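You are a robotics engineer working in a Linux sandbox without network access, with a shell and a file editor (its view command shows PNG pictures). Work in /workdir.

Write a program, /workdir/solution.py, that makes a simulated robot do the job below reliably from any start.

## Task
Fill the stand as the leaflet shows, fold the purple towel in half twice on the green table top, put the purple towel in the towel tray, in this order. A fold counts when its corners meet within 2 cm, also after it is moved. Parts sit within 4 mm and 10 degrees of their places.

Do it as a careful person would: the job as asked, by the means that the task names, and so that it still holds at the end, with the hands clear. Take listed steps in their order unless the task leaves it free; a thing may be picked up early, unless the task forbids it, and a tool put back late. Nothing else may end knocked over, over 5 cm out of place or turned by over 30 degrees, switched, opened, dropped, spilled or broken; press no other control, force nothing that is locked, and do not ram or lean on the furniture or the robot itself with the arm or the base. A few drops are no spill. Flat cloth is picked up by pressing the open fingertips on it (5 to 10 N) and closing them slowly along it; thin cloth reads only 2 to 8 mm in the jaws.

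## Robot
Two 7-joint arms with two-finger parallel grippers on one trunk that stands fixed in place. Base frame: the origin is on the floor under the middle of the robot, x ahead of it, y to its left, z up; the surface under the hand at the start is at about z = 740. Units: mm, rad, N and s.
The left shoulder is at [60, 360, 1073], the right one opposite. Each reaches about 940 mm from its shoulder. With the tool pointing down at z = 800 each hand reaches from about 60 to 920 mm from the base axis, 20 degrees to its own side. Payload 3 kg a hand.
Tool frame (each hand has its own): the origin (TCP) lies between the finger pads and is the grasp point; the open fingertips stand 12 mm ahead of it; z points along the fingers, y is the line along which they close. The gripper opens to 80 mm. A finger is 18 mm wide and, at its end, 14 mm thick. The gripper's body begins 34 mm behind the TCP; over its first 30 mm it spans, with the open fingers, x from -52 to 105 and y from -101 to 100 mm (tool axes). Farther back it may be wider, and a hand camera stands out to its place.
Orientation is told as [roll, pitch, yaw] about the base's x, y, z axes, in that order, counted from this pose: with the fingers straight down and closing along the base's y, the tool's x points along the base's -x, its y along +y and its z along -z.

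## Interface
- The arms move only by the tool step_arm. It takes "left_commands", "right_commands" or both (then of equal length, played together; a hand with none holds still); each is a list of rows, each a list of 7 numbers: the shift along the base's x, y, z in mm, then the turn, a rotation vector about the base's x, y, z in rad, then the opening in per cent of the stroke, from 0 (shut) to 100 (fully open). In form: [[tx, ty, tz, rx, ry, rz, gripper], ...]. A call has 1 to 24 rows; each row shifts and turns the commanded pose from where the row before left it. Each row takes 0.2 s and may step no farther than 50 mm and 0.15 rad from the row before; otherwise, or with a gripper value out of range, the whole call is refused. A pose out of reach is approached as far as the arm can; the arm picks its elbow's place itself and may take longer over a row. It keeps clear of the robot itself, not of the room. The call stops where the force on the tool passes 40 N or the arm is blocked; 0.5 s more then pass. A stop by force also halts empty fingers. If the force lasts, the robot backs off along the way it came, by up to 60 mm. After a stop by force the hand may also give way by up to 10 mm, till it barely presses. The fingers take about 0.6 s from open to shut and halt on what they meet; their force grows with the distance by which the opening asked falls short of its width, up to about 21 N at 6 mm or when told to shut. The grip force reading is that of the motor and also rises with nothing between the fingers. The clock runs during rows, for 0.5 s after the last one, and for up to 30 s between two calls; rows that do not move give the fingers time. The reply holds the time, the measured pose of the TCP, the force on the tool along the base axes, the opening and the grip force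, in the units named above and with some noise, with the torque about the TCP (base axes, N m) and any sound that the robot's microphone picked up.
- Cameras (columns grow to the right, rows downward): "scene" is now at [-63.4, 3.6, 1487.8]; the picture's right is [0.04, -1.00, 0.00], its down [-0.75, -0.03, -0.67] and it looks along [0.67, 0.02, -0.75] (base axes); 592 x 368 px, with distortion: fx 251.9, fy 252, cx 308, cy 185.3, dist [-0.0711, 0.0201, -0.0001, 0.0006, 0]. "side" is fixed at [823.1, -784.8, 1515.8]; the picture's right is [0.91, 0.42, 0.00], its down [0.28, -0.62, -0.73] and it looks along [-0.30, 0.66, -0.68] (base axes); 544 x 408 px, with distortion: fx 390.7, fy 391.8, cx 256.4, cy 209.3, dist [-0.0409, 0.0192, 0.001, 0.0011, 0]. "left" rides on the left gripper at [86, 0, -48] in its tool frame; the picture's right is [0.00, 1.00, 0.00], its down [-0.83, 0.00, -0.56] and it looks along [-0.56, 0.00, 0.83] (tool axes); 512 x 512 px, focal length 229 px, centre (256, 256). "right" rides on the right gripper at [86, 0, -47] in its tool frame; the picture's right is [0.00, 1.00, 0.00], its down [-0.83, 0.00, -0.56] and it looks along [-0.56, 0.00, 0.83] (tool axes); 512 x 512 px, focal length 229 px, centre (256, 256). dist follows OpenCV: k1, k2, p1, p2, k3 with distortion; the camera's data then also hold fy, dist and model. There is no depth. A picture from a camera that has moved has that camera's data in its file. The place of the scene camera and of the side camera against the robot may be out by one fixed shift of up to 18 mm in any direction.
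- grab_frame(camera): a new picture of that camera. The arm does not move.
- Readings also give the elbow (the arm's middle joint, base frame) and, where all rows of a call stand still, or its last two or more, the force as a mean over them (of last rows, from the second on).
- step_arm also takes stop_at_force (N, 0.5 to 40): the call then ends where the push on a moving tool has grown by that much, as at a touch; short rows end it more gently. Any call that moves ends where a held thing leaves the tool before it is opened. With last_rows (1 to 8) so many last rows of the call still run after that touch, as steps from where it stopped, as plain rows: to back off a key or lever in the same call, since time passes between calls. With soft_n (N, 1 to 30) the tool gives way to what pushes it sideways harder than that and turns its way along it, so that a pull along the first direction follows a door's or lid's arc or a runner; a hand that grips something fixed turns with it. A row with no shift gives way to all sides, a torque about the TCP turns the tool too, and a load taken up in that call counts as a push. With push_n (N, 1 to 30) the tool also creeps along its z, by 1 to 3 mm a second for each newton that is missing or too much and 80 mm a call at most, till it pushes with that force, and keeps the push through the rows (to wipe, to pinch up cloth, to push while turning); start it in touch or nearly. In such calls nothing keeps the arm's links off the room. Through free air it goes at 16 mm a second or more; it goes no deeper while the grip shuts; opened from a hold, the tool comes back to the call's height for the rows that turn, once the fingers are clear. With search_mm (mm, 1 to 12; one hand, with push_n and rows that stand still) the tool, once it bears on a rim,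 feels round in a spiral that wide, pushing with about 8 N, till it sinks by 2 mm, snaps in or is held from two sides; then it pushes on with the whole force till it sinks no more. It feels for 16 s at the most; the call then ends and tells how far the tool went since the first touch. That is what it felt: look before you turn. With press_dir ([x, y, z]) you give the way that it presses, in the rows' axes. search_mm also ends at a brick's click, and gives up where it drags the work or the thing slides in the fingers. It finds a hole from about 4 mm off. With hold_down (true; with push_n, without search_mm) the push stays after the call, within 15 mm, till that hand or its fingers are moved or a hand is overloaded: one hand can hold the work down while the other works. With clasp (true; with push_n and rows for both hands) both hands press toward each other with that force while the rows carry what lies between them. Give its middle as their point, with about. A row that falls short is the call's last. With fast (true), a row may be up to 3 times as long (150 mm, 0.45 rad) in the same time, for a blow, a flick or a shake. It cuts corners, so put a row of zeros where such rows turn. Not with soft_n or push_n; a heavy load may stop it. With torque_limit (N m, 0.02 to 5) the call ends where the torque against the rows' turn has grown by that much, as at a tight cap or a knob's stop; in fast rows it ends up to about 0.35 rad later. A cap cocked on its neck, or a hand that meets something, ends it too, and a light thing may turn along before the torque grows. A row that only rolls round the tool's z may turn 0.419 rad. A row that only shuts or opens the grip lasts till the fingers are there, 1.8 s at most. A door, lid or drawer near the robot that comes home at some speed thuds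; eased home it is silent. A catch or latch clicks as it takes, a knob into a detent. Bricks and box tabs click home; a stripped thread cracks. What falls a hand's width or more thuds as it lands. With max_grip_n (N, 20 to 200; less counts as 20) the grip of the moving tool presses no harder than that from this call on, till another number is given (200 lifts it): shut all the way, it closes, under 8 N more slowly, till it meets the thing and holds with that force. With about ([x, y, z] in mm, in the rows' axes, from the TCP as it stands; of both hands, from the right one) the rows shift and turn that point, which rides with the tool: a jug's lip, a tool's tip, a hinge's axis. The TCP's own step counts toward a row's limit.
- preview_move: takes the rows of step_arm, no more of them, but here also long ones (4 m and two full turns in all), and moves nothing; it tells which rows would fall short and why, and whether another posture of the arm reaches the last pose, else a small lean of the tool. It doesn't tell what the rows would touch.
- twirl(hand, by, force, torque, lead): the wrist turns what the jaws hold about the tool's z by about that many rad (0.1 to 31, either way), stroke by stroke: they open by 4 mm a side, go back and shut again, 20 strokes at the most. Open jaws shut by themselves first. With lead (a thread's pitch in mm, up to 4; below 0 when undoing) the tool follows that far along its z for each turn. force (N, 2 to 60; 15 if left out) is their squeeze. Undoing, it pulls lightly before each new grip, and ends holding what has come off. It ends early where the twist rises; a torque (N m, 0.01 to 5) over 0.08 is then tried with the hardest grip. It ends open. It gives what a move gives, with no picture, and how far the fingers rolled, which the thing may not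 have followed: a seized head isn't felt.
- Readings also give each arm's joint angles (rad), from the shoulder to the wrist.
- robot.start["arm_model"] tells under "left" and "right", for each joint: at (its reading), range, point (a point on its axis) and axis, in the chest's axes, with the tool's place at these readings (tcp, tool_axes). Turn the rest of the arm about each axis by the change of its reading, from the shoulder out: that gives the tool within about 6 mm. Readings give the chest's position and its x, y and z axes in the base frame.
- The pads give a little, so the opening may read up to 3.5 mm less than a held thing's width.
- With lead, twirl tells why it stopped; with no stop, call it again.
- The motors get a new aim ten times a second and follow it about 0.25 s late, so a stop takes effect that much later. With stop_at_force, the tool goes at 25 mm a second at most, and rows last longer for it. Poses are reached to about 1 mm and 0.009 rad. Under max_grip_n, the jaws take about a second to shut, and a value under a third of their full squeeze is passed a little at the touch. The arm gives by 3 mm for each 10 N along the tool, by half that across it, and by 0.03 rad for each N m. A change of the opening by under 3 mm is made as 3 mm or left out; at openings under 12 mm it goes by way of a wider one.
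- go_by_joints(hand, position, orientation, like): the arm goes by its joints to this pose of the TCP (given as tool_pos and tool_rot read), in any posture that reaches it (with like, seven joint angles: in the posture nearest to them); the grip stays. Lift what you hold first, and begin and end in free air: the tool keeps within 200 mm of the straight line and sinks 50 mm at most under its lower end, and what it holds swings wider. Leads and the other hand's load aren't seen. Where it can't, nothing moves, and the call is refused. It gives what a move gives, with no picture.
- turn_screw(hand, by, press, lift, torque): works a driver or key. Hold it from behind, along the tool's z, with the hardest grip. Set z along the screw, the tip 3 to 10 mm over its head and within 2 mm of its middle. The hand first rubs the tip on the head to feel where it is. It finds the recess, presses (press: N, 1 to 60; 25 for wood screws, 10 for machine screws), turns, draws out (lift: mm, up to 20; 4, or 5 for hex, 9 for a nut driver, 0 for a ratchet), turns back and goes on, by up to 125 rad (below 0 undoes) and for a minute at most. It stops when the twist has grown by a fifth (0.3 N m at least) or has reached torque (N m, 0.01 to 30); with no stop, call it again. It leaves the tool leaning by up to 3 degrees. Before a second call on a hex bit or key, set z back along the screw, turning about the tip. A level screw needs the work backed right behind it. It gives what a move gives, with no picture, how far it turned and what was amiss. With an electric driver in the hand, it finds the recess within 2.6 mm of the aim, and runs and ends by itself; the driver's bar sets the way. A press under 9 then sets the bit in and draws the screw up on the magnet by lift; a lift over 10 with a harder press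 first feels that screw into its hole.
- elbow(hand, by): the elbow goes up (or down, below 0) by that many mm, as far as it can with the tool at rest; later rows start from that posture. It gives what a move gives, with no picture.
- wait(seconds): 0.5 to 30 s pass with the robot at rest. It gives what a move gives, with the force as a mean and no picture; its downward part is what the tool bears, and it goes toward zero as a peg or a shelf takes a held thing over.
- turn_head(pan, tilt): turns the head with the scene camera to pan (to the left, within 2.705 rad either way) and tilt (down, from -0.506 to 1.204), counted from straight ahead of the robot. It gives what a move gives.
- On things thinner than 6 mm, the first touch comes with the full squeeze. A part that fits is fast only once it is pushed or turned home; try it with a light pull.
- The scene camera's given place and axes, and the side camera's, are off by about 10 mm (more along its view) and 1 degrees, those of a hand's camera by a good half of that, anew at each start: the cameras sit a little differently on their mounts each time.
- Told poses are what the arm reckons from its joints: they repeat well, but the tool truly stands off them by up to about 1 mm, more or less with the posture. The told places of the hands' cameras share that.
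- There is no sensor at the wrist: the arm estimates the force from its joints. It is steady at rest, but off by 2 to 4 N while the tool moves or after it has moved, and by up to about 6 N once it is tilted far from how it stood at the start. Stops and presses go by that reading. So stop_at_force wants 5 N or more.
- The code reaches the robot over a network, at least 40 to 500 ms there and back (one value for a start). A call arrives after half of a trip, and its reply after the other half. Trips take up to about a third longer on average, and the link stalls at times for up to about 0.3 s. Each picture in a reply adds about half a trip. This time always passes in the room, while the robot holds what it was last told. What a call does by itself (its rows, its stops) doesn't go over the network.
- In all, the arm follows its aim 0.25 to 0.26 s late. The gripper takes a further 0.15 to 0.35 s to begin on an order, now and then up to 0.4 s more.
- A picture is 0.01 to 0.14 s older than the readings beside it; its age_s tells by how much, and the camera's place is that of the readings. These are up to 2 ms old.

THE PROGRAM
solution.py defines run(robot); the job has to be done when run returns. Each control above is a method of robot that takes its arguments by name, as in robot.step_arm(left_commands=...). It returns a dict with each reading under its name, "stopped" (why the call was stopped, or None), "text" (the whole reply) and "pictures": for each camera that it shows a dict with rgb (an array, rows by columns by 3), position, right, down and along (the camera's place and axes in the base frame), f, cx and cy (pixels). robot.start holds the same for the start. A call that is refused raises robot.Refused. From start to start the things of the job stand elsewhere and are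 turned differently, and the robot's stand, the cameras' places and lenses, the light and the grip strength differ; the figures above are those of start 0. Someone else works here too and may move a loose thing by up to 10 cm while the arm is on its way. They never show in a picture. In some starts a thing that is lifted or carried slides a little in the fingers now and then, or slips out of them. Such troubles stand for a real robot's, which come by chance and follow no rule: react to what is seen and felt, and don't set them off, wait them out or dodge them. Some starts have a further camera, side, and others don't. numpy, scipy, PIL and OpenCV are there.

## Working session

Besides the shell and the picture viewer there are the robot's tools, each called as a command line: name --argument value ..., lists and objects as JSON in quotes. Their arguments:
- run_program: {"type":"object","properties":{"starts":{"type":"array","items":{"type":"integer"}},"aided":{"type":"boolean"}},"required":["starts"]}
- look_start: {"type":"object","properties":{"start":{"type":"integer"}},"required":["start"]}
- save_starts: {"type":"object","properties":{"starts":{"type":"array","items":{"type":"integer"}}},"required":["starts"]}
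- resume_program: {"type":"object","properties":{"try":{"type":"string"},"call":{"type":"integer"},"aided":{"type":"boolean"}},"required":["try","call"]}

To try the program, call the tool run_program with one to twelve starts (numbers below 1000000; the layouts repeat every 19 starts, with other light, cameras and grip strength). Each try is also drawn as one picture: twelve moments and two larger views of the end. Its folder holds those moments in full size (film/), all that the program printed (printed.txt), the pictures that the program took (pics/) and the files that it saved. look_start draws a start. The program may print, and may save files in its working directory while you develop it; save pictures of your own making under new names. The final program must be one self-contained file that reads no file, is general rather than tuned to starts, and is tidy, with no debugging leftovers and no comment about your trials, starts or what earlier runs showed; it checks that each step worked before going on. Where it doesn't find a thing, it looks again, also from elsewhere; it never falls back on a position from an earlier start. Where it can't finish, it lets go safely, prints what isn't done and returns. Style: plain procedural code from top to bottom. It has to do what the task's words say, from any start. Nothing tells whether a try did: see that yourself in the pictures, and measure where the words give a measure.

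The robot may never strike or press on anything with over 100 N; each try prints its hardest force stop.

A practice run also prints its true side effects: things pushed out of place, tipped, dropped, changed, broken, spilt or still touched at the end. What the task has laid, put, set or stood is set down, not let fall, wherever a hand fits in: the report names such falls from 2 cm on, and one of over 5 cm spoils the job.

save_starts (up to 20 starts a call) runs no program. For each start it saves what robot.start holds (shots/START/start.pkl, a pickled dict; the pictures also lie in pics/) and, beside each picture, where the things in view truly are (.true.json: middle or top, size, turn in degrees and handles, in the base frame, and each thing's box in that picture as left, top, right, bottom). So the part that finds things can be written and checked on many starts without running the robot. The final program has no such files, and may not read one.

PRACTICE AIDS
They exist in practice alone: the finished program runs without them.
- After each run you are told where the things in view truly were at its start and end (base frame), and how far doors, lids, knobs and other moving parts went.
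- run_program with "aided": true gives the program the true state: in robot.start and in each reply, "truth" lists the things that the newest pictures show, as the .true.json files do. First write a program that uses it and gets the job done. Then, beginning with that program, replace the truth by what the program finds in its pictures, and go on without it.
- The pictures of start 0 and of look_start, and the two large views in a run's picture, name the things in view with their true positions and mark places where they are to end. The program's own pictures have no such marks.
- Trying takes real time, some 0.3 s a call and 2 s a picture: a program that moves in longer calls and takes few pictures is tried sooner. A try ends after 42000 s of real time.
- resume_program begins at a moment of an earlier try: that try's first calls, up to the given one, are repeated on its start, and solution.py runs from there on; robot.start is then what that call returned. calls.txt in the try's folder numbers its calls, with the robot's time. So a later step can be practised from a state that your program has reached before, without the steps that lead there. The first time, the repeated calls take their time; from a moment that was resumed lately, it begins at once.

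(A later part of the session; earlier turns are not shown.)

run_program --starts '[0,1,2,3]' --aided true

```text
start 0: the program ran to its end; ended at 31 s after 10 calls; force stops 0; side effects: none; picture: runs/052_start0/film.png
truly, at the start (base frame, mm): guest stand middle [621.0, 357.0, 751.0], turned -34.0 degrees; guest beaker middle [516.0, 108.0, 778.0], turned -171.0 degrees; small shampoo bottle middle [479.0, 258.0, 778.0], turned 31.0 degrees; small bath foam bottle middle [402.0, 232.0, 778.0], turned 41.0 degrees; small lotion bottle middle [478.0, 12.0, 778.0], turned -44.0 degrees; guest soap middle [617.0, 87.0, 751.0], turned 84.0 degrees; purple towel middle [623.0, -148.0, 761.0], its own corners [[509.0, -176.0, 743.0], [607.0, -242.0, 752.0], [782.0, -231.0, 743.0], [541.0, -181.0, 800.0]], 27% lying open; green table top top [715.0, -100.0, 740.0], turned -90.0 degrees; towel tray top [656.0, -424.0, 744.0], turned -77.0 degrees; towel tray middle [656.0, -424.0, 752.0], turned -77.0 degrees; guest stand leaflet middle [883.0, 141.0, 873.0], turned -81.0 degrees
truly, at the end (base frame, mm): guest stand middle [621.0, 357.0, 751.0], turned -34.0 degrees; guest beaker middle [516.0, 108.0, 778.0], turned -171.0 degrees; small shampoo bottle middle [479.0, 258.0, 778.0], turned 31.0 degrees; small bath foam bottle middle [402.0, 232.0, 778.0], turned 41.0 degrees; small lotion bottle middle [478.0, 12.0, 778.0], turned -44.0 degrees; guest soap middle [617.0, 87.0, 751.0], turned 84.0 degrees; purple towel middle [623.0, -148.0, 761.0], its own corners [[509.0, -176.0, 743.0], [607.0, -242.0, 752.0], [782.0, -231.0, 743.0], [541.0, -181.0, 800.0]], 27% lying open; green table top top [715.0, -100.0, 740.0], turned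 -90.0 degrees; towel tray top [656.0, -424.0, 744.0], turned -77.0 degrees
left wound 7.9 [2.559, -1.15, -1.365, 1.606, -0.857, 1.873, 1.178] [2.581, -1.223, -1.314, 1.595, -0.92, 1.927, 1.211]
left low 10.2 [2.136, -1.339, -1.611, 2.32, -1.424, 1.393, 1.295]
left unwound 16.4 [-0.195, -0.675, -0.309, 2.623, -0.206, 1.175, -0.363] [360.0, 540.3, 1090.4] t: 16.4 | left_tool_pos: [360.0, 540.3, 1090.4] | left_tool_rot: [0.0, -0.005, -0.004] | left_contact_force: [1.4, -1.6, 1.1] | left_wrist_torque: [0.3, -0.1, -0.05] | left_finger_gap: 80.0 | left_grasp_force: 0.
left see 19.5 [0.169, 0.112, 0.204, 1.794, 0.087, 1.524, 0.363]
right wound 26.3 [-1.459, -0.667, 1.405, 1.899, 0.592, 1.702, -0.222] [-1.477, -0.723, 1.391, 1.894, 0.634, 1.733, -0.253]
right low 28.5 [-1.297, -0.864, 1.759, 2.351, 1.124, 0.983, -0.295]
right unwound 28.5 [-1.297, -0.864, 1.759, 2.351, 1.124, 0.983, -0.295] [499.6, -149.9, 875.1] t: 28.5 | left_tool_pos: [359.9, 539.8, 1090.0] | left_tool_rot: [0.004, -0.002, 0.0] | left_contact_force: [1.3, -0.5, 2.3] | left_wrist_torque: [0.01, 0.05, -0.21] | left_finger_gap: 80.0 | left_grasp_force: 0.
right see 30.8 [-1.534, -0.679, 1.555, 1.747, 0.656, 1.742, -0.089]

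start 1: the program ran to its end; ended at 43 s after 12 calls; force stops 0; side effects: none; picture: runs/052_start1/film.png
truly, at the start (base frame, mm): guest stand middle [527.0, 441.0, 751.0], turned -114.0 degrees; guest beaker middle [437.0, 192.0, 778.0], turned 94.0 degrees; small shampoo bottle middle [330.0, 216.0, 778.0], turned 102.0 degrees; small bath foam bottle middle [260.0, 142.0, 778.0], turned -73.0 degrees; small lotion bottle middle [553.0, 171.0, 778.0], turned 123.0 degrees; guest soap middle [258.0, 316.0, 751.0], turned -96.0 degrees; purple towel middle [488.0, -20.0, 760.0], its own corners [[371.0, -45.0, 743.0], [452.0, -91.0, 747.0], [630.0, -122.0, 743.0], [400.0, -33.0, 804.0]], 27% lying open; green table top top [565.0, 0.0, 740.0], turned -90.0 degrees; towel tray top [429.0, -271.0, 744.0], turned -113.0 degrees; towel tray middle [429.0, -271.0, 752.0], turned -113.0 degrees; guest stand leaflet middle [805.0, 355.0, 873.0], turned -85.0 degrees
truly, at the end (base frame, mm): guest stand middle [527.0, 441.0, 751.0], turned -114.0 degrees; guest beaker middle [437.0, 192.0, 778.0], turned 94.0 degrees; small shampoo bottle middle [330.0, 216.0, 778.0], turned 102.0 degrees; small bath foam bottle middle [260.0, 142.0, 778.0], turned -73.0 degrees; small lotion bottle middle [553.0, 171.0, 778.0], turned 123.0 degrees; guest soap middle [258.0, 316.0, 751.0], turned -96.0 degrees; purple towel middle [488.0, -20.0, 760.0], its own corners [[371.0, -45.0, 743.0], [452.0, -91.0, 747.0], [630.0, -122.0, 743.0], [400.0, -33.0, 804.0]], 27% lying open; green table top top [565.0, 0.0, 740.0], turned -90.0 degrees; towel tray top [429.0, -271.0, 744.0], turned -113.0 degrees; towel tray middle [429.0, -271.0, 752.0],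 turned -113.0 degrees
left wound 8.5 [2.196, -0.747, -1.501, 1.784, -0.531, 1.667, 0.822] [2.203, -0.801, -1.473, 1.784, -0.578, 1.693, 0.86]
left low 11.2 [2.208, -0.768, -1.792, 2.363, -1.051, 0.904, 1.157]
left unwound 17.8 [-0.227, -0.668, -0.279, 2.623, -0.187, 1.171, -0.379] [360.1, 540.2, 1089.6] t: 17.8 | left_tool_pos: [360.1, 540.2, 1089.6] | left_tool_rot: [0.002, -0.002, -0.004] | left_contact_force: [-0.1, -0.4, -0.4] | left_wrist_torque: [-0.09, -0.22, 0.08] | left_finger_gap: 79.9 | left_grasp_for
left see 21.3 [0.138, 0.108, 0.237, 1.794, 0.087, 1.522, 0.365]
right wound 30.4 [-2.82, -0.752, 1.97, 1.288, 0.466, 1.735, -0.78] [-2.833, -0.728, 2.005, 1.295, 0.44, 1.723, -0.766]
right low 34.3 [-1.372, -0.628, 1.862, 2.375, 0.908, 0.798, -0.176]
right unwound 39.6 [-0.363, -0.648, -0.159, 2.621, -0.103, 1.166, -0.45] [360.0, -539.9, 1090.3] t: 39.6 | left_tool_pos: [360.0, 539.7, 1089.7] | left_tool_rot: [0.003, 0.0, 0.002] | left_contact_force: [0.5, 0.9, -0.6] | left_wrist_torque: [-0.17, -0.04, -0.04] | left_finger_gap: 79.9 | left_grasp_force: 0
right see 43.0 [-0.002, 0.112, 0.387, 1.798, 0.066, 1.52, 0.38]

start 2: the program ran to its end; ended at 41 s after 12 calls; force stops 0; side effects: none; picture: runs/052_start2/film.png
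truly, at the start (base frame, mm): guest stand middle [627.0, 390.0, 751.0], turned 35.0 degrees; guest beaker middle [691.0, 15.0, 778.0], turned -153.0 degrees; small shampoo bottle middle [539.0, 35.0, 778.0], turned -157.0 degrees; small bath foam bottle middle [491.0, 101.0, 778.0], turned -105.0 degrees; small lotion bottle middle [565.0, 182.0, 778.0], turned -109.0 degrees; guest soap middle [444.0, 198.0, 751.0], turned 31.0 degrees; purple towel middle [632.0, -106.0, 763.0], its own corners [[521.0, -160.0, 743.0], [632.0, -199.0, 767.0], [789.0, -146.0, 743.0], [570.0, -166.0, 793.0]], 26% lying open; green table top top [715.0, -100.0, 740.0], turned -90.0 degrees; towel tray top [603.0, -534.0, 744.0], turned -117.0 degrees; towel tray middle [603.0, -534.0, 752.0], turned -117.0 degrees
truly, at the end (base frame, mm): guest stand middle [627.0, 390.0, 751.0], turned 35.0 degrees; guest beaker middle [691.0, 15.0, 778.0], turned -153.0 degrees; small shampoo bottle middle [539.0, 35.0, 778.0], turned -157.0 degrees; small bath foam bottle middle [491.0, 101.0, 778.0], turned -105.0 degrees; small lotion bottle middle [565.0, 182.0, 778.0], turned -109.0 degrees; guest soap middle [444.0, 198.0, 751.0], turned 31.0 degrees; purple towel middle [632.0, -106.0, 763.0], its own corners [[521.0, -160.0, 743.0], [632.0, -199.0, 767.0], [789.0, -146.0, 743.0], [570.0, -166.0, 793.0]], 26% lying open; green table top top [715.0, -100.0, 740.0], turned -90.0 degrees; towel tray top [603.0, -534.0, 744.0], turned -117.0 degrees
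left wound 7.3 [-1.435, 0.044, 1.81, 1.943, 0.073, 1.492, 0.363] [-1.557, 0.03, 1.925, 1.941, 0.086, 1.496, 0.354]
left low 9.6 [-1.639, -0.333, 2.124, 2.417, 0.515, 0.611, 0.079]
left unwound 16.9 [-0.209, -0.672, -0.291, 2.621, -0.201, 1.176, -0.367] [359.9, 540.0, 1090.1] t: 16.9 | left_tool_pos: [359.9, 540.0, 1090.1] | left_tool_rot: [0.005, 0.0, -0.004] | left_contact_force: [0.5, -0.6, 0.0] | left_wrist_torque: [0.15, 0.01, -0.11] | left_finger_gap: 80.0 | left_grasp_force: 0.
left see 20.0 [0.155, 0.106, 0.22, 1.798, 0.086, 1.52, 0.367]
right wound 27.7 [-2.386, -0.208, 1.96, 1.819, 0.059, 1.51, -0.452] [-2.477, -0.173, 2.072, 1.82, 0.024, 1.51, -0.424]
right low 31.0 [-1.902, -0.237, 2.381, 2.435, 0.305, 0.559, 0.229]
right unwound 38.2 [-0.23, -0.667, -0.272, 2.62, -0.187, 1.178, -0.375] [360.0, -539.6, 1090.2] t: 38.2 | left_tool_pos: [360.0, 539.6, 1090.1] | left_tool_rot: [-0.004, 0.002, -0.005] | left_contact_force: [-0.1, -0.1, 0.4] | left_wrist_torque: [-0.05, -0.06, -0.02] | left_finger_gap: 80.0 | left_grasp_for
right see 41.2 [0.133, 0.106, 0.243, 1.798, 0.082, 1.52, 0.367]

start 3: the program ran to its end; ended at 38 s after 12 calls; force stops 0; side effects: none; picture: runs/052_start3/film.png
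truly, at the start (base frame, mm): guest stand middle [636.0, 405.0, 751.0], turned -123.0 degrees; guest beaker middle [588.0, 121.0, 778.0], turned 5.0 degrees; small shampoo bottle middle [541.0, 246.0, 778.0], turned 103.0 degrees; small bath foam bottle middle [394.0, 401.0, 778.0], turned 163.0 degrees; small lotion bottle middle [632.0, 255.0, 778.0], turned 24.0 degrees; guest soap middle [364.0, 218.0, 751.0], turned 47.0 degrees; purple towel middle [483.0, -21.0, 760.0], its own corners [[375.0, -73.0, 743.0], [466.0, -100.0, 746.0], [644.0, -97.0, 743.0], [399.0, -55.0, 803.0]], 29% lying open; green table top top [665.0, 0.0, 740.0], turned -90.0 degrees; towel tray top [562.0, -380.0, 744.0], turned -84.0 degrees
truly, at the end (base frame, mm): guest stand middle [636.0, 405.0, 751.0], turned -123.0 degrees; guest beaker middle [588.0, 121.0, 778.0], turned 5.0 degrees; small shampoo bottle middle [541.0, 246.0, 778.0], turned 103.0 degrees; small bath foam bottle middle [394.0, 401.0, 778.0], turned 163.0 degrees; small lotion bottle middle [632.0, 255.0, 778.0], turned 24.0 degrees; guest soap middle [364.0, 218.0, 751.0], turned 47.0 degrees; purple towel middle [483.0, -21.0, 760.0], its own corners [[375.0, -73.0, 743.0], [466.0, -100.0, 746.0], [644.0, -97.0, 743.0], [399.0, -55.0, 803.0]], 29% lying open; green table top top [665.0, 0.0, 740.0], turned -90.0 degrees; towel tray top [562.0, -380.0, 744.0], turned -84.0 degrees; towel tray middle [562.0, -380.0, 752.0], turned -84.0 degrees
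left wound 8.0 [-1.908, -0.873, 2.201, 0.876, 0.841, 1.887, 0.597] [-1.929, -0.853, 2.26, 0.874, 0.792, 1.874, 0.611]
left low 10.8 [-1.421, -0.536, 1.915, 2.391, 0.808, 0.73, -0.119]
left unwound 15.5 [-0.223, -0.665, -0.283, 2.618, -0.185, 1.178, -0.38] [360.2, 540.8, 1089.9] t: 15.5 | left_tool_pos: [360.2, 540.8, 1089.9] | left_tool_rot: [-0.004, 0.002, -0.005] | left_contact_force: [-1.2, 1.0, 0.2] | left_wrist_torque: [-0.16, -0.16, 0.03] | left_finger_gap: 80.1 | left_grasp_force
left see 18.5 [0.136, 0.113, 0.243, 1.791, 0.082, 1.524, 0.374]
right wound 25.9 [2.354, -0.747, -2.283, 1.044, -0.56, 1.861, -0.072] [2.395, -0.719, -2.365, 1.047, -0.506, 1.845, -0.098]
right low 29.3 [2.499, -0.354, -2.098, 2.416, -0.552, 0.616, 0.834]
right unwound 34.6 [0.164, -0.787, -0.607, 2.604, -0.435, 1.26, -0.147] [359.6, -539.7, 1089.7] t: 34.6 | left_tool_pos: [359.3, 540.7, 1090.0] | left_tool_rot: [0.0, 0.0, 0.0] | left_contact_force: [-0.8, 1.7, 2.5] | left_wrist_torque: [-0.25, 0.0, 0.02] | left_finger_gap: 80.1 | left_grasp_force: 0.0 | left
right see 37.7 [0.576, 0.108, -0.22, 1.792, 0.12, 1.524, 0.325]
```

```bash
cd /workdir && cat lw.py; cat mc3.py | head -70; grep -h -E "CHECK 1|VERDICT|outer_tips|top_tip|bottom_tip|felt_height|LOW" runs/051*/log.txt | cut -c1-190 | awk '/CHECK 1/{p=1} /CHECK 0/{p=0} p' | grep -v "LOW" | head -150
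```

```text
from off import *
import os
def lows():
    if os.path.exists('lw.pkl'): return pickle.load(open('lw.pkl','rb'))
    out=[]
    for f in sorted(glob.glob('runs/051_start*')):
        st=int(f.split('start')[1]); P=runpics(st,'051'); bot,scene=new()
        for h in HANDS: views_of(bot,[[p for p in P if p['hand']==h][0]])
        for i,p in enumerate(P):
            if p.get('tag') in ('low','above','aslant'):
                t=[t for t in p['truth'] if t['name']=='purple towel']
                if not t: continue
                C=np.array(t[0]['own_corners'],float); C=C[np.argsort(-C[:,2],kind='stable')]
                out.append(dict(st=st,i=i,tag=p['tag'],back=p.get('back'),view=views_of(bot,[p])[0],corner=p['corner'],sides=p['sides'],floor=TRAY_FLOOR if p['intray'] else TABLE,C=C,true=(C[:,:2]-p['corner'])@p['sides'].T))
    pickle.dump(out,open('lw.pkl','wb')); return out
def crop(k,W=60,H=32,z=3.6):
    v=k['view']; px=project(v,k['C']); c=project(v,at_height(k['corner']+np.array([0,-6])@k['sides'],k['floor']+10)).astype(int)
    im=np.clip(v.rgb[c[1]-H:c[1]+H,c[0]-W:c[0]+W]*1.6,0,255).astype(np.uint8).copy(); im=cv2.resize(im,None,fx=z,fy=z,interpolation=cv2.INTER_CUBIC)
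    for q,col in zip(px,((255,255,255),(0,255,0),(255,255,0),(255,0,0))):
        u=((q-c+(W,H)+0.5)*z).astype(int); cv2.circle(im,tuple(int(x) for x in u),3,col,1)
    cv2.putText(im,f"{k['st']}:{k['i']} b{k['back']} {k['true'][3].round()}",(4,14),0,.5,(255,0,0)); return im
if __name__=='__main__':
    K=[k for k in lows() if k['tag']=='low' and (k['floor']>TABLE)==(sys.argv[1]=='tray') and k['back']==int(sys.argv[2])]
    tile([crop(k) for k in K],3,'v/a.png')
exec(open('mc2.py').read().split("def sim")[0])
e2=rng.normal(size=(2,N,2))*(2,1.2)
def seen2(P,k,vis):
    tips=[P[np.arange(N),np.argmax(P@np.array([np.cos(a),np.sin(a)]),axis=1)] for a in np.radians([25,45,65])]+[P[:,0]]
    v=(P[:,3,0]-P[:,2,0]>vis)
    tips.append(np.where(v[:,None],P[:,3]+e2[k],tips[1]))
    return spread(np.stack(tips,axis=1))
def sim(ds,dd,la,lx,lim,thr,vis=-8):
    P=T[i]+e
    P[:,3]+=(dd,ds); P[:,1]+=(lx+0.3*dd,la+0.35*ds); P[:,0]+=(lx+0.5*dd,la-0.5*ds)
    Q=P+S[j]
    ok1=L[i]-ds+el<lim; ok2=seen2(P,0,vis)+ev[0]<thr; ok3=seen2(Q,1,vis)+ev[1]<thr
    acc=ok1&ok2&ok3
    return acc.mean(), (spread(Q)[acc]>20).mean(), ok1.mean(), ok2[ok1].mean(), ok3[ok1&ok2].mean(), (spread(P)[acc]>20).mean()
for ds,dd in ((0,0),(1.5,2),(3,4)):
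  for la,lx in ((0,0),(2,0),(2,2),(3.5,0),(3.5,2),(5,0),(2,-2),(3.5,-2)):
    for lim in (462.5,460.5):
        print(ds,dd,la,lx,lim,np.round(sim(ds,dd,la,lx,lim,18.5),3).tolist(),end='   ')
    print()
[276] 583/4464     CHECK 1 [[-5, -1], [0, 3], [7, 6], [4, -9]] z [26, 21, 10, 7] MAX 15.8
[281] 599/4542  = felt_height 769.30 0.0s
[285] 606/4626  = felt_height 768.30 0.1s
[289] 609/4637  = outer_tips [[6.5, 8.0], [6.0, 8.5], [6.0, 8.5]]
[289] 609/4637  = top_tip [-5.  0.] 0.0s
[289] 609/4637     VERDICT True [[-5, 0], [0, 4], [7, 8], [5, -8]] z [26, 20, 10, 7] MAX 16.5
[291] 613/4647  = bottom_tip [ 8. -8.] 0.0s
[293] 615/4654  = bottom_tip [ 5.  -7.5] 0.0s
[295] 618/4661  = bottom_tip [-7.  25.5] 0.0s
[378] 827/6210  = felt_height 765.00 0.0s
[383] 839/6263  = felt_height 764.00 0.0s
[387] 843/6279  = outer_tips [[5.0, 5.5], [4.5, 6.0], [4.5, 6.0]]
[387] 843/6279  = top_tip [-9. -5.] 0.0s
[387] 843/6279     VERDICT True [[-7, -6], [3, 2], [4, 5], [-3, -3]] z [22, 14, 8, 3] MAX 16.3
[389] 848/6295  = bottom_tip [-5.5 15. ] 0.0s
[406] 885/6766     CHECK 1 [[-9, -3], [1, 0], [5, 7], [2, -8]] z [25, 19, 12, 7] MAX 17.0
[411] 900/6839  = felt_height 769.30 0.0s
[415] 907/6938  = felt_height 768.70 0.1s
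[419] 911/6955  = outer_tips [[4.5, 8.5], [3.5, 9.5], [3.5, 9.5]]
[419] 911/6955  = top_tip [-9.  0.] 0.0s
[419] 911/6955     VERDICT True [[-8, -2], [1, 1], [4, 8], [3, -7]] z [25, 18, 12, 7] MAX 16.1
[421] 915/6970  = bottom_tip [ 5.5 -7. ] 0.0s
[423] 917/6980  = bottom_tip [ 2.5 -6. ] 0.0s
[425] 920/6990  = bottom_tip [ -3. -32.] 0.0s
[221] 467/3127  = felt_height 765.60 0.1s
[225] 474/3203  = felt_height 764.80 0.1s
[230] 483/3228  = outer_tips [[9.0, 1.0], [8.0, 2.0], [6.5, 3.0]]
[230] 483/3228  = top_tip [ 1.5 -6.5] 0.0s
[230] 483/3228     VERDICT True [[2, -6], [7, 3], [9, 1], [3, -3]] z [24, 18, 13, 3] MAX 9.8
[232] 489/3243  = bottom_tip [-8. 16.] 0.0s
[248] 526/3705     CHECK 1 [[-4, -8], [2, -2], [6, 5], [5, -3]] z [25, 20, 16, 7] MAX 17.0
[254] 545/3801  = felt_height 769.70 0.1s
[258] 552/3870  = felt_height 769.00 0.1s
[262] 556/3882  = outer_tips [[7.0, 7.0], [6.5, 7.5], [6.5, 7.5]]
[262] 556/3882  = top_tip [-1.5 -7.5] 0.0s
[262] 556/3882     VERDICT True [[-3, -8], [3, 0], [7, 7], [6, -2]] z [25, 20, 16, 7] MAX 18.0
[264] 560/3893  = bottom_tip [ 8.5 -3. ] 0.0s
[266] 563/3899  = bottom_tip [  4.5 -32. ] 0.0s
[350] 797/6209  = felt_height 766.60 0.0s
[354] 804/6239  = felt_height 765.80 0.0s
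[358] 808/6247  = outer_tips [[7.5, 2.5], [7.0, 3.0], [7.0, 3.0]]
[358] 808/6247  = top_tip [ 2.5 -4.5] 0.0s
[358] 808/6247     VERDICT True [[3, -5], [8, 3], [7, 1], [0, -6]] z [20, 14, 9, 3] MAX 12.8
[374] 844/6677     CHECK 1 [[-2, -3], [5, 3], [4, 4], [1, -7]] z [24, 17, 11, 7] MAX 11.7
[380] 861/6761  = felt_height 769.80 0.1s
[384] 868/6809  = felt_height 770.30 0.0s
[388] 872/6824  = outer_tips [[7.0, 3.0], [4.0, 6.0], [4.0, 6.0]]
[388] 872/6824  = top_tip [-0.5 -2.5] 0.0s
[388] 872/6824     VERDICT True [[-1, -3], [7, 3], [5, 5], [2, -7]] z [24, 17, 11, 7] MAX 12.1
[391] 881/6857  = bottom_tip [ 6.  -8.5] 0.0s
[393] 884/6867  = bottom_tip [ 4.5 -7.5] 0.0s
[395] 886/6877  = bottom_tip [  1.5 -32. ] 0.0s
[196] 370/2521  = felt_height 765.50 0.1s
[200] 376/2587  = felt_height 764.50 0.0s
[204] 384/2606  = outer_tips [[3.0, 1.0], [2.5, 2.0], [2.5, 2.0]]
[204] 384/2606  = top_tip [ -5.5 -14. ] 0.0s
[204] 384/2606     VERDICT True [[-4, -14], [3, 2], [2, -3], [-11, -1]] z [23, 19, 12, 3] MAX 18.2
[221] 421/3063     CHECK 1 [[-4, -11], [1, 6], [2, 4], [-3, -3]] z [26, 21, 15, 7] MAX 17.5
[226] 434/3155  = felt_height 769.70 0.1s
[230] 440/3231  = felt_height 768.30 0.1s
[234] 444/3243  = outer_tips [[0.5, 5.0], [0.5, 5.0], [-0.5, 5.5]]
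[234] 444/3243  = top_tip [ -5.5 -13. ] 0.0s
[234] 444/3243     VERDICT False [[-4, -12], [1, 6], [1, 4], [-3, -3]] z [26, 20, 14, 7] MAX 18.4
[236] 448/3252  = bottom_tip [ 0.5 -4. ] 0.0s
[238] 450/3259  = bottom_tip [-1.  -3.5] 0.0s
[240] 453/3266  = bottom_tip [ -0.5 -32. ] 0.0s
[243] 466/3121  = felt_height 764.60 0.1s
[247] 473/3188  = felt_height 763.90 0.0s
[252] 481/3211  = outer_tips [[5.0, 2.5], [4.5, 3.0], [4.5, 3.0]]
[252] 481/3211  = top_tip [ 0.5 -8.5] 0.0s
[252] 481/3211     VERDICT True [[0, -9], [5, 3], [0, 4], [-11, -5]] z [23, 14, 9, 3] MAX 17.5
[254] 486/3223  = bottom_tip [ -7.5 -32. ] 0.0s
[271] 524/3686     CHECK 1 [[-1, -11], [3, 4], [-6, 5], [-10, -8]] z [26, 15, 11, 7] MAX 17.5
[277] 541/3771  = felt_height 768.80 0.1s
[281] 547/3830  = felt_height 768.50 0.0s
[285] 551/3841  = outer_tips [[5.0, 4.0], [3.5, 5.5], [3.5, 5.5]]
[285] 551/3841  = top_tip [ 0. -8.] 0.0s
[285] 551/3841     VERDICT True [[0, -10], [4, 5], [-6, 7], [-10, -7]] z [25, 16, 12, 7] MAX 18.0
[287] 554/3851  = bottom_tip [-10.5  13.5] 0.0s
[289] 557/3857  = bottom_tip [-17.5  27. ] 0.0s
[291] 559/3863  = bottom_tip [ -5.5 -32. ] 0.0s
[390] 806/5895  = felt_height 765.20 0.0s
[394] 812/5934  = felt_height 763.90 0.0s
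[399] 821/5954  = outer_tips [[5.5, 4.5], [4.5, 5.5], [4.5, 5.5]]
[399] 821/5954  = top_tip [-2. -5.] 0.0s
[399] 821/5954     VERDICT True [[-1, -5], [5, 5], [-3, 5], [-6, -7]] z [24, 11, 8, 3] MAX 16.4
[401] 825/5965  = bottom_tip [ -3.5 -32. ] 0.0s
[418] 862/6323     CHECK 1 [[1, -7], [4, 4], [-5, 5], [-2, -7]] z [29, 15, 12, 7] MAX 12.8
[424] 879/6416  = felt_height 769.10 0.1s
[428] 885/6459  = felt_height 768.10 0.0s
[432] 889/6469  = outer_tips [[5.5, 5.5], [5.0, 6.0], [5.0, 6.0]]
[432] 889/6469  = top_tip [-0.5 -5. ] 0.0s
[432] 889/6469     VERDICT True [[1, -6], [4, 6], [-5, 7], [-1, -5]] z [29, 16, 12, 7] MAX 13.6
[434] 893/6477  = bottom_tip [ 1.  -5.5] 0.0s
[436] 895/6484  = bottom_tip [ 0.  -4.5] 0.0s
[438] 897/6489  = bottom_tip [-5.  0.] 0.0s
[242] 459/2949  = felt_height 765.90 0.0s
[246] 466/3011  = felt_height 764.40 0.0s
[250] 470/3023  = outer_tips [[5.0, 1.0], [4.5, 1.5], [4.5, 1.5]]
[250] 470/3023  = top_tip [ -3. -14.] 0.0s
[250] 470/3023     VERDICT True [[-2, -14], [5, -3], [5, 1], [-5, -6]] z [21, 13, 7, 3] MAX 17.1
[252] 474/3033  = bottom_tip [-2.5  5.5] 0.0s
[269] 511/3468     CHECK 1 [[-8, 2], [4, 7], [-1, 13], [2, -177]] z [19, 11, 7, 7] MAX 189.9
[274] 524/3558  = felt_height 770.80 0.1s
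[278] 530/3617  = felt_height 766.20 0.0s
[278] 530/3617     VERDICT False [[-9, 4], [5, 9], [0, 15], [2, -177]] z [19, 11, 7, 7] MAX 191.9
[280] 535/3629  = bottom_tip [ 2.5 14.5] 0.0s
[282] 538/3638  = bottom_tip [-0.5 17. ] 0.0s
[284] 541/3646  = bottom_tip [  0. -32.] 0.0s
[425] 878/6365  = felt_height 765.40 0.1s
[429] 885/6439  = felt_height 764.10 0.1s
[433] 889/6450  = outer_tips [[3.5, 1.0], [3.0, 1.5], [3.0, 1.5]]
[433] 889/6450  = top_tip [  2.  -12.5] 0.0s
[433] 889/6450     VERDICT True [[2, -14], [5, -3], [4, 1], [-10, -2]] z [19, 12, 6, 3] MAX 17.7
[435] 893/6460  = bottom_tip [-1.   4.5] 0.0s
[452] 930/6811     CHECK 1 [[-4, 0], [7, 4], [2, 9], [-4, -4]] z [23, 17, 10, 7] MAX 14.3
[457] 942/6911  = felt_height 768.90 0.1s
[461] 948/6994  = felt_height 768.60 0.1s
[466] 957/7027  = outer_tips [[7.0, 4.5], [6.0, 5.5], [0.5, 9.0]]
[466] 957/7027  = top_tip [-5.   0.5] 0.0s
[466] 957/7027     VERDICT True [[-4, 0], [7, 5], [2, 10], [-4, -3]] z [23, 17, 10, 7] MAX 14.3
[469] 967/7063  = bottom_tip [-0.5 -4. ] 0.0s
[471] 969/7072  = bottom_tip [-11.   22.5] 0.0s
[473] 972/7082  = bottom_tip [ -4. -32.] 0.0s
[239] 524/3724  = felt_height 765.10 0.1s
[243] 532/3788  = felt_height 763.40 0.0s
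[247] 540/3810  = outer_tips [[0.5, 0.5], [-1.0, 3.5], [-1.0, 3.5]]
[247] 540/3810  = top_tip [-10. -14.] 0.0s
[247] 540/3810     VERDICT False [[-8, -14], [1, 0], [-1, 4], [-11, -6]] z [23, 19, 9, 3] MAX 19.2
[249] 544/3821  = bottom_tip [ -7.5 -32. ] 0.0s
[267] 591/4363     CHECK 1 [[-8, -12], [3, 0], [1, 7], [-1, -10]] z [26, 20, 12, 7] MAX 21.0
[272] 606/4446  = felt_height 769.20 0.0s
[276] 614/4514  = felt_height 767.30 0.0s
[280] 618/4529  = outer_tips [[1.5, 5.0], [0.5, 6.0], [0.5, 6.0]]
[280] 618/4529  = top_tip [ -8.5 -13. ] 0.0s
[280] 618/4529     VERDICT False [[-8, -13], [3, 0], [1, 7], [-2, -10]] z [26, 20, 12, 7] MAX 21.9
[282] 622/4538  = bottom_tip [  2.5 -11. ] 0.0s
[285] 633/4567  = bottom_tip [  1.5 -11. ] 0.0s
[287] 636/4575  = bottom_tip [ -4.5 -32. ] 0.0s
[391] 927/6770  = felt_height 764.50 0.0s
[395] 934/6812  = felt_height 763.20 0.0s
[399] 942/6840  = outer_tips [[6.0, -1.5], [2.5, 3.0], [2.5, 3.0]]
[399] 942/6840  = top_tip [ -2. -11.] 0.0s
[399] 942/6840     VERDICT True [[-1, -11], [6, -1], [4, 3], [-5, -6]] z [24, 16, 8, 3] MAX 14.6
[401] 946/6855  = bottom_tip [-13.   24.5] 0.0s
[419] 992/7436     CHECK 1 [[-2, -7], [5, 2], [0, 7], [1, -6]] z [27, 19, 11, 7] MAX 14.3
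    r = _cm(bot, scene, packet); log('   VERDICT', r, _true_local(corner, sides))
    at_middle, at_corner = (felt_height(bot, scene, corner + depth * inward, bearing(inward)) for depth in (110, 19))
    at_middle, at_corner = (felt_height(bot, scene, corner + depth * inward, bearing(inward)) for depth in (110, 19))
  File "solution.py", line 1760, in felt_height
```

```bash
cd /workdir && for s in 214 216 220 221; do echo == $s; awk '/> spread_towel/{n++} n>=2' runs/051_start$s/log.txt | grep -E "TOWEL|rect|> lay_by|< take_hold|< take_trail|< take_corner|NOTE (left|right)|STOP" | grep -v "changed by as much" | sed -e 's/{worth.*lead=/lead=/' | cut -c1-175; done | head -190
```

```text
== 214
[269] 568/3916       TOWEL [[809, -391, 747], [817, -387, 756], [809, -388, 760], [799, -388, 765]] open 0.27 top 779.0
[269] 568/3916       rect [ 685.12 -403.21   -0.91] [131.54 235.8 ] 8.1
[269] 568/3916    > lay_by_diagonal   
[277] 594/4198        < take_hold True
[277] 594/4198      < take_corner right
[282] 610/4389           TOWEL [[607, -59, 743], [465, 71, 743], [510, -247, 775], [504, -229, 1023]] open 0.32 top 1023.0
[282] 610/4389           rect [ 485.71 -377.33    0.02] [160.95 847.04] 68.7
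[300] 654/4901        < take_hold True
[300] 654/4901      < take_trailing_tip True
[309] 678/5122       TOWEL [[646, 149, 744], [419, 262, 771], [608, -97, 744], [454, -245, 753]] open 0.57 top 773.0
[309] 678/5122       rect [532.79  14.97   0.06] [166.15 449.62] 66.4
[309] 678/5122    > lay_by_edge   lead=1.00 inward={left:[-0.94 -0.33] right:[0.53 0.85]}}
[315] 698/5271      < take_hold True
[323] 717/5438       TOWEL [[779, 195, 744], [514, 257, 760], [592, -19, 746], [650, -227, 749]] open 0.49 top 775.0
[323] 717/5438       rect [658.06  34.94   0.24] [146.68 448.54] 96.5
[323] 717/5438    > lay_by_edge   lead=1.00 inward={left:[-0.91 -0.42] right:[0.24 0.97]}}
[329] 738/5624      < take_hold True
[337] 758/5779       TOWEL [[773, 184, 744], [510, 246, 762], [610, -45, 743], [664, -238, 744]] open 0.52 top 773.0
[337] 758/5779       rect [655.13  27.     0.27] [155.08 447.3 ] 90.8
[337] 758/5779    > lay_by_diagonal   
[352] 794/5962          . 1  r [661.2, -193.1, 771.4] [1.53 0.27 0.  ] F[0.8, 1.5, -0.2] g0.0 STOP stopped in row 1 (right hand): the held thing left the tool; the commanded p
[358] 806/6049        < take_hold True
[358] 806/6049      < take_corner right
[362] 820/6158           TOWEL [[623, -86, 744], [448, -10, 748], [516, -182, 869], [521, -250, 1006]] open 0.22 top 1040.0
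[362] 820/6158           rect [ 532.77 -437.19   -0.05] [301.29 728.83] 88.6
[368] 838/6354        < take_hold True
[368] 838/6354      < take_trailing_tip True
[377] 862/6577       TOWEL [[695, 126, 744], [491, 312, 744], [506, -39, 744], [389, -176, 746]] open 0.6 top 768.0
[377] 862/6577       rect [513.59  56.48  -0.18] [180.25 432.51] 76.6
[377] 862/6577    > lay_by_edge   lead=1.00 inward={left:[-1.  0.] right:[0.7  0.71]}}
[391] 904/7030      < take_hold True
[399] 924/7254       TOWEL [[740, 204, 748], [503, 242, 745], [614, -20, 743], [641, -233, 743]] open 0.51 top 775.0
[399] 924/7254       rect [610.32  -0.76  -0.11] [184.95 443.45] 147.9
[399] 924/7254    > lay_by_edge   lead=1.00 inward={left:[-0.81 -0.58] right:[0.53 0.85]}}
[405] 943/7484      < take_hold True
[413] 962/7686       TOWEL [[709, 201, 743], [540, 252, 744], [620, -47, 743], [657, -245, 743]] open 0.49 top 774.0
[413] 962/7686       rect [631.88  10.81  -0.11] [157.96 429.86] 96.5
[413] 962/7686    > lay_by_diagonal   
[420] 980/7823        < take_hold True
[420] 980/7823      < take_corner right
[424] 995/7963           TOWEL [[557, -101, 743], [421, 56, 756], [496, -199, 859], [519, -229, 981]] open 0.24 top 1036.0
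[424] 995/7963           rect [ 514.95 -402.18   -0.  ] [226.64 797.13] 91.5
== 216
[244] 462/3290       TOWEL [[368, -399, 747], [360, -399, 754], [359, -400, 760], [377, -396, 766]] open 0.27 top 776.0
[244] 462/3290       rect [ 494.95 -402.09   -1.05] [135.61 229.96] 6.2
[244] 462/3290    > lay_by_diagonal   
[251] 484/3495        < take_hold True
[251] 484/3495      < take_corner right
[256] 499/3680           TOWEL [[422, -41, 743], [393, 157, 749], [375, -205, 779], [426, -195, 1022]] open 0.43 top 1026.0
[256] 499/3680           rect [ 409.31 -334.32    0.06] [224.39 914.71] 71.1
[262] 511/3824          . 1  l [383.1, 118.0, 770.0] [-1.8   0.28 -0.  ] F[1.3, -0.9, 1.8] g0.0 STOP stopped in row 1 (left hand): the held thing left the tool; the commanded 
[274] 542/4273        < take_hold True
[274] 542/4273      < take_trailing_tip True
[282] 562/4459       TOWEL [[482, 94, 743], [284, 214, 751], [357, -146, 743], [305, -303, 745]] open 0.53 top 772.0
[282] 562/4459       rect [357.49 -50.51   0.06] [144.18 448.83] 58.2
[282] 562/4459    > lay_by_edge   lead=1.00 inward={left:[-0.96 -0.27] right:[0.39 0.92]}}
[288] 582/4632      < take_hold True
[296] 602/4817       TOWEL [[645, 167, 744], [412, 42, 765], [645, -98, 744], [824, -231, 743]] open 0.48 top 779.0
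[296] 602/4817       rect [675.78 -19.43   1.  ] [156.74 455.51] 123.4
[296] 602/4817    > lay_by_edge   lead=1.00 inward={left:[-0.33 -0.94] right:[-0.28  0.96]}}
[302] 621/5043      < take_hold True
[310] 642/5263       TOWEL [[584, 205, 743], [334, 170, 751], [499, -54, 744], [631, -232, 748]] open 0.46 top 777.0
[310] 642/5263       rect [544.35  14.07   0.59] [139.71 444.69] 88.1
[310] 642/5263    > lay_by_diagonal   
[317] 664/5410        < take_hold True
[317] 664/5410      < take_corner right
[322] 679/5569           TOWEL [[539, -27, 743], [376, 124, 758], [447, -189, 851], [492, -177, 1001]] open 0.26 top 1033.0
[322] 679/5569           rect [ 474.69 -354.33    0.1 ] [233.18 859.54] 99.5
[336] 704/5768        < take_hold True
[336] 704/5768      < take_trailing_tip True
[345] 726/5914       TOWEL [[516, 87, 743], [266, 185, 765], [486, -167, 743], [352, -318, 744]] open 0.59 top 774.0
[345] 726/5914       rect [396.03 -47.82   0.14] [175.4  442.69] 65.9
[345] 726/5914    > lay_by_edge   lead=1.00 inward={left:[-0.93 -0.37] right:[0.27 0.96]}}
[351] 745/6033      < take_hold True
[359] 764/6167       TOWEL [[615, 195, 743], [341, 165, 756], [515, -69, 743], [645, -239, 743]] open 0.49 top 775.0
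[359] 764/6167       rect [557.03  13.85   0.61] [161.96 447.95] 116.6
[359] 764/6167    > lay_by_edge   lead=1.00 inward={left:[-0.71 -0.71] right:[-0.25  0.97]}}
[373] 804/6523      < take_hold True
[381] 823/6719       TOWEL [[579, 216, 743], [337, 146, 744], [526, -71, 744], [582, -218, 743]] open 0.48 top 779.0
[381] 823/6719       rect [528.35  -6.7    0.23] [168.74 425.63] 89.5
[381] 823/6719    > lay_by_diagonal   
[389] 844/6890        < take_hold True
[389] 844/6890      < take_corner right
[393] 858/7138           TOWEL [[508, -78, 743], [501, 82, 750], [436, -214, 854], [416, -172, 992]] open 0.24 top 1032.0
[393] 858/7138           rect [ 492.1  -364.36   -0.01] [197.39 845.55] 84.5
[399] 875/7395          . 1  l [478.9, 48.5, 769.8] [-2.08  0.28  0.01] F[1.5, -2.7, 0.6] g0.2 STOP stopped in row 1 (left hand): the held thing left the tool; the commanded p
[411] 900/7798        < take_hold True
[411] 900/7798      < take_trailing_tip True
[414] 911/7926        . 7 {'stop_at_force': 6} l [668.7, 222.8, 1026.8] [-1.48  0.27 -0.  ] F[1.8, -2.3, 1.6] g0.0 r [709.3, -241.1, 1026.9] [1.66 0.28 0.01] F[0.8, -0.1, -0.3
[420] 923/7999       TOWEL [[543, -168, 743], [705, -77, 748], [496, -375, 747], [322, -319, 744]] open 0.43 top 786.0
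[420] 923/7999       rect [ 541.97 -236.95   -1.07] [146.26 415.17] 52.4
[420] 923/7999    > lay_by_diagonal   
[427] 940/8166        < take_hold True
[427] 940/8166      < take_corner right
[432] 956/8439           TOWEL [[506, -184, 796], [450, -171, 995], [368, 26, 743], [509, 50, 744]] open 0.33 top 1030.0
[432] 956/8439           rect [ 494.47 -376.4     0.06] [197.28 850.6 ] 19.7
[438] 973/8675        < take_hold True
[438] 973/8675      < take_trailing_tip True
[447] 996/8890       TOWEL [[534, -205, 747], [326, -263, 743], [413, 45, 743], [338, 147, 743]] open 0.48 top 788.0
[447] 996/8890       rect [381.29 -75.58   0.26] [146.43 411.31] 41.4
[447] 996/8890    > lay_by_edge   lead=1.00 inward={left:[-0.05 -1.  ] right:[-0.97  0.23]}}
== 220
[292] 590/4424       TOWEL [[345, -315, 758], [359, -320, 764], [345, -304, 747], [339, -308, 753]] open 0.26 top 786.0
[292] 590/4424       rect [ 461.33 -252.19    1.52] [136.94 229.43] 14.9
[292] 590/4424    > lay_by_diagonal   
[299] 610/4694          . 1  r [373.6, -287.5, 782.8] [0.7  0.28 0.  ] F[1.2, -1.7, 0.6] g0.0 STOP stopped in row 1 (right hand): the held thing left the tool; the commanded p
[305] 621/4896        < take_hold True
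[305] 621/4896      < take_corner right
[310] 636/5075           TOWEL [[407, -159, 803], [373, -146, 995], [332, 35, 743], [374, 166, 743]] open 0.3 top 1021.0
[310] 636/5075           rect [ 372.38 -213.29   -0.08] [179.1  737.22] 55.4
[316] 652/5239        < take_hold True
[316] 652/5239      < take_trailing_tip True
[317] 655/5265        . 17  l [599.9, 245.0, 977.5] [-1.57  0.28 -0.01] F[-0.7, 1.0, -0.2] g0.0 r [567.7, -83.8, 1029.0] [1.49 0.18 0.  ] F[-0.8, -2.8, 0.3] g3.6 STOP stopped 
[324] 668/5355       TOWEL [[467, -43, 756], [296, -38, 751], [453, 82, 743], [558, 234, 743]] open 0.43 top 776.0
[324] 668/5355       rect [514.3   29.54  -0.75] [155.58 361.73] 60.1
[324] 668/5355    > lay_by_diagonal   
[331] 683/5458        < take_hold True
[331] 683/5458      < take_corner right
[335] 696/5604           TOWEL [[439, -116, 779], [339, -152, 1028], [339, 15, 746], [391, 152, 749]] open 0.25 top 1038.0
[335] 696/5604           rect [ 376.81 -219.21   -0.08] [146.56 712.08] 43.6
[341] 710/5735          . 1  l [404.0, 115.5, 770.4] [-1.27  0.27 -0.01] F[-0.8, 0.0, -0.9] g0.0 STOP stopped in row 1 (left hand): the held thing left the tool; the commanded
[353] 741/6035        < take_hold True
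[353] 741/6035      < take_trailing_tip True
[362] 764/6221       TOWEL [[459, -72, 743], [370, -122, 769], [509, 186, 744], [321, 352, 748]] open 0.52 top 774.0
[362] 764/6221       rect [376.71 102.69  -0.09] [163.2  415.57] 66.4
[362] 764/6221    > lay_by_edge   lead=1.00 inward={left:[ 0.28 -0.96] right:[-0.77  0.64]}}
[368] 789/6466      < take_hold True
[376] 807/6644       TOWEL [[634, -73, 743], [363, -116, 743], [494, 149, 743], [573, 353, 747]] open 0.53 top 774.0
[376] 807/6644       rect [509.34 107.21   0.01] [176.58 408.73] 115.8
[376] 807/6644    > lay_by_edge   lead=1.00 inward={left:[-0.02 -1.  ] right:[-0.86  0.51]}}
[390] 846/7071      < take_hold True
[398] 865/7288       TOWEL [[626, -82, 743], [350, -104, 743], [515, 160, 743], [592, 351, 743]] open 0.56 top 774.0
[398] 865/7288       rect [510.77 108.53  -0.04] [184.05 409.08] 114.1
[398] 865/7288    > lay_by_diagonal   
[405] 888/7495        < take_hold True
[405] 888/7495      < take_corner left
[410] 902/7648           TOWEL [[512, 132, 753], [376, -22, 747], [415, 287, 833], [451, 290, 990]] open 0.24 top 1030.0
[410] 902/7648           rect [445.56 353.5   -0.08] [168.45 701.58] 67.2
[416] 919/7847        < take_hold True
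[416] 919/7847      < take_trailing_tip True
[417] 922/7876        . 16  l [563.0, 275.1, 1029.2] [-1.66  0.12  0.  ] F[-0.5, -0.8, 0.0] g4.8 r [518.3, -23.5, 940.2] [ 1.17  0.28 -0.  ] F[-1.6, -1.4, 1.1] g0.0 STOP stopp
[424] 936/7956       TOWEL [[630, 83, 746], [473, 14, 753], [501, 276, 743], [317, 312, 743]] open 0.38 top 784.0
[424] 936/7956       rect [513.85 206.05   0.47] [174.73 285.27] 59.3
[424] 936/7956    > lay_by_diagonal   
[431] 952/8082        < take_hold True
[431] 952/8082      < take_corner left
[435] 966/8280           TOWEL [[491, 66, 770], [393, -24, 749], [441, 303, 849], [458, 313, 1012]] open 0.26 top 1034.0
[435] 966/8280           rect [452.31 356.03  -0.1 ] [172.11 698.9 ] 75.6
[441] 977/8449        < take_hold True
[441] 977/8449      < take_trailing_tip True
[449] 998/8690       TOWEL [[517, -13, 744], [276, -123, 762], [535, 235, 743], [346, 388, 745]] open 0.59 top 770.0
[449] 998/8690       rect [402.25 119.77  -0.1 ] [171.86 446.61] 69.5
[449] 998/8690    > lay_by_edge   lead=1.00 inward={left:[-0.98 -0.19] right:[0.73 0.69]}}
== 221
[323] 650/5332       TOWEL [[673, -525, 747], [691, -520, 750], [691, -506, 756], [670, -502, 765]] open 0.28 top 782.0
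[323] 650/5332       rect [ 565.04 -473.39   -1.35] [138.78 231.25] 9.0
[323] 650/5332    > lay_by_diagonal   
[343] 695/5786        < take_hold True
[343] 695/5786      < take_corner right
[348] 711/5919           TOWEL [[475, -117, 743], [525, -100, 743], [508, -250, 998], [504, -234, 1028]] open 0.19 top 1035.0
[348] 711/5919           rect [ 482.81 -438.85    0.07] [167.7  822.36] 54.7
[368] 753/6331        < take_hold True
[368] 753/6331      < take_trailing_tip True
[376] 773/6534       TOWEL [[462, 69, 743], [498, 86, 747], [398, -298, 747], [402, -285, 759]] open 0.39 top 777.0
[376] 773/6534       rect [408.69 -65.82   0.09] [122.02 408.02] 54.7
[376] 773/6534    > lay_by_diagonal   
[391] 808/6905        < take_hold True
[391] 808/6905      < take_corner left
[395] 822/7137           TOWEL [[474, 164, 914], [494, 178, 893], [431, -3, 744], [445, -19, 746]] open 0.21 top 1040.0
[395] 822/7137           rect [416.62 278.67   0.1 ] [184.62 548.06] 67.1
[396] 824/7160            . 8  r [451.3, 6.3, 879.6] [ 1.42  0.26 -0.  ] F[-1.4, 1.5, 0.2] g42.0  NOTE right hand out of reach, approached as far as the arm can: row 5 (row 5:
[397] 825/7179            . 5  r [452.0, 7.2, 879.8] [ 1.42  0.26 -0.  ] F[-1.2, 1.9, 0.1] g42.0  NOTE right hand out of reach, approached as far as the arm can: row 1 (row 1:
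[401] 832/7257            . 6  r [452.2, 13.2, 918.8] [ 1.42  0.25 -0.  ] F[-1.8, 0.9, 0.6] g30.0  NOTE right hand out of reach, approached as far as the arm can: row 1 (row 1
[402] 833/7266            . 6  r [452.1, 13.2, 918.8] [ 1.42  0.25 -0.  ] F[-1.8, 0.8, 0.6] g30.0  NOTE right hand out of reach, approached as far as the arm can: row 1 (row 1
[404] 835/7290            . 6  r [452.3, 13.1, 932.2] [ 1.43  0.25 -0.  ] F[-1.1, 2.6, 0.4] g50.0  NOTE right hand out of reach, approached as far as the arm can: row 1 (row 1
[405] 835/7299            . 6  r [452.3, 13.1, 932.3] [ 1.43  0.25 -0.  ] F[-1.0, 2.8, 0.4] g50.0  NOTE right hand out of reach, approached as far as the arm can: row 1 (row 1
[407] 837/7323            . 9  r [452.3, 14.2, 946.2] [ 1.42  0.25 -0.  ] F[-1.9, 1.1, -0.1] g58.0  NOTE right hand out of reach, approached as far as the arm can: row 1 (row 
[408] 838/7332            . 9  r [452.3, 14.1, 946.2] [ 1.42  0.25 -0.01] F[-1.9, 1.3, -0.1] g58.0  NOTE right hand out of reach, approached as far as the arm can: row 1 (row 
[409] 839/7340        < take_hold False
[409] 839/7340      < take_trailing_tip False
[420] 863/7615         TOWEL [[514, 83, 743], [563, 64, 749], [434, -143, 743], [447, -178, 743]] open 0.39 top 779.0
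[420] 863/7615         rect [473.56 -30.69   0.15] [130.7  372.03] 66.9
[427] 882/7847        < take_hold True
[427] 882/7847      < take_corner right
[431] 896/7959           TOWEL [[479, -168, 743], [531, -170, 747], [506, -280, 972], [534, -262, 998]] open 0.19 top 1035.0
[431] 896/7959           rect [ 526.1  -471.19    0.02] [228.12 755.33] 115.5
[432] 898/7968            . 9  l [471.1, -56.1, 891.5] [-1.54  0.23  0.  ] F[-1.3, 0.0, 0.6] g41.6  NOTE left hand out of reach, approached as far as the arm can: row 5 (row 5
[433] 898/7974            . 5  l [470.7, -55.1, 891.4] [-1.54  0.22  0.  ] F[-0.9, -0.2, 0.4] g41.6  NOTE left hand out of reach, approached as far as the arm can: row 1 (row 
[437] 903/8033            . 6  l [471.2, -62.6, 928.2] [-1.54  0.22  0.  ] F[-2.5, 0.2, 0.4] g29.6  NOTE left hand out of reach, approached as far as the arm can: row 1 (row 1
```

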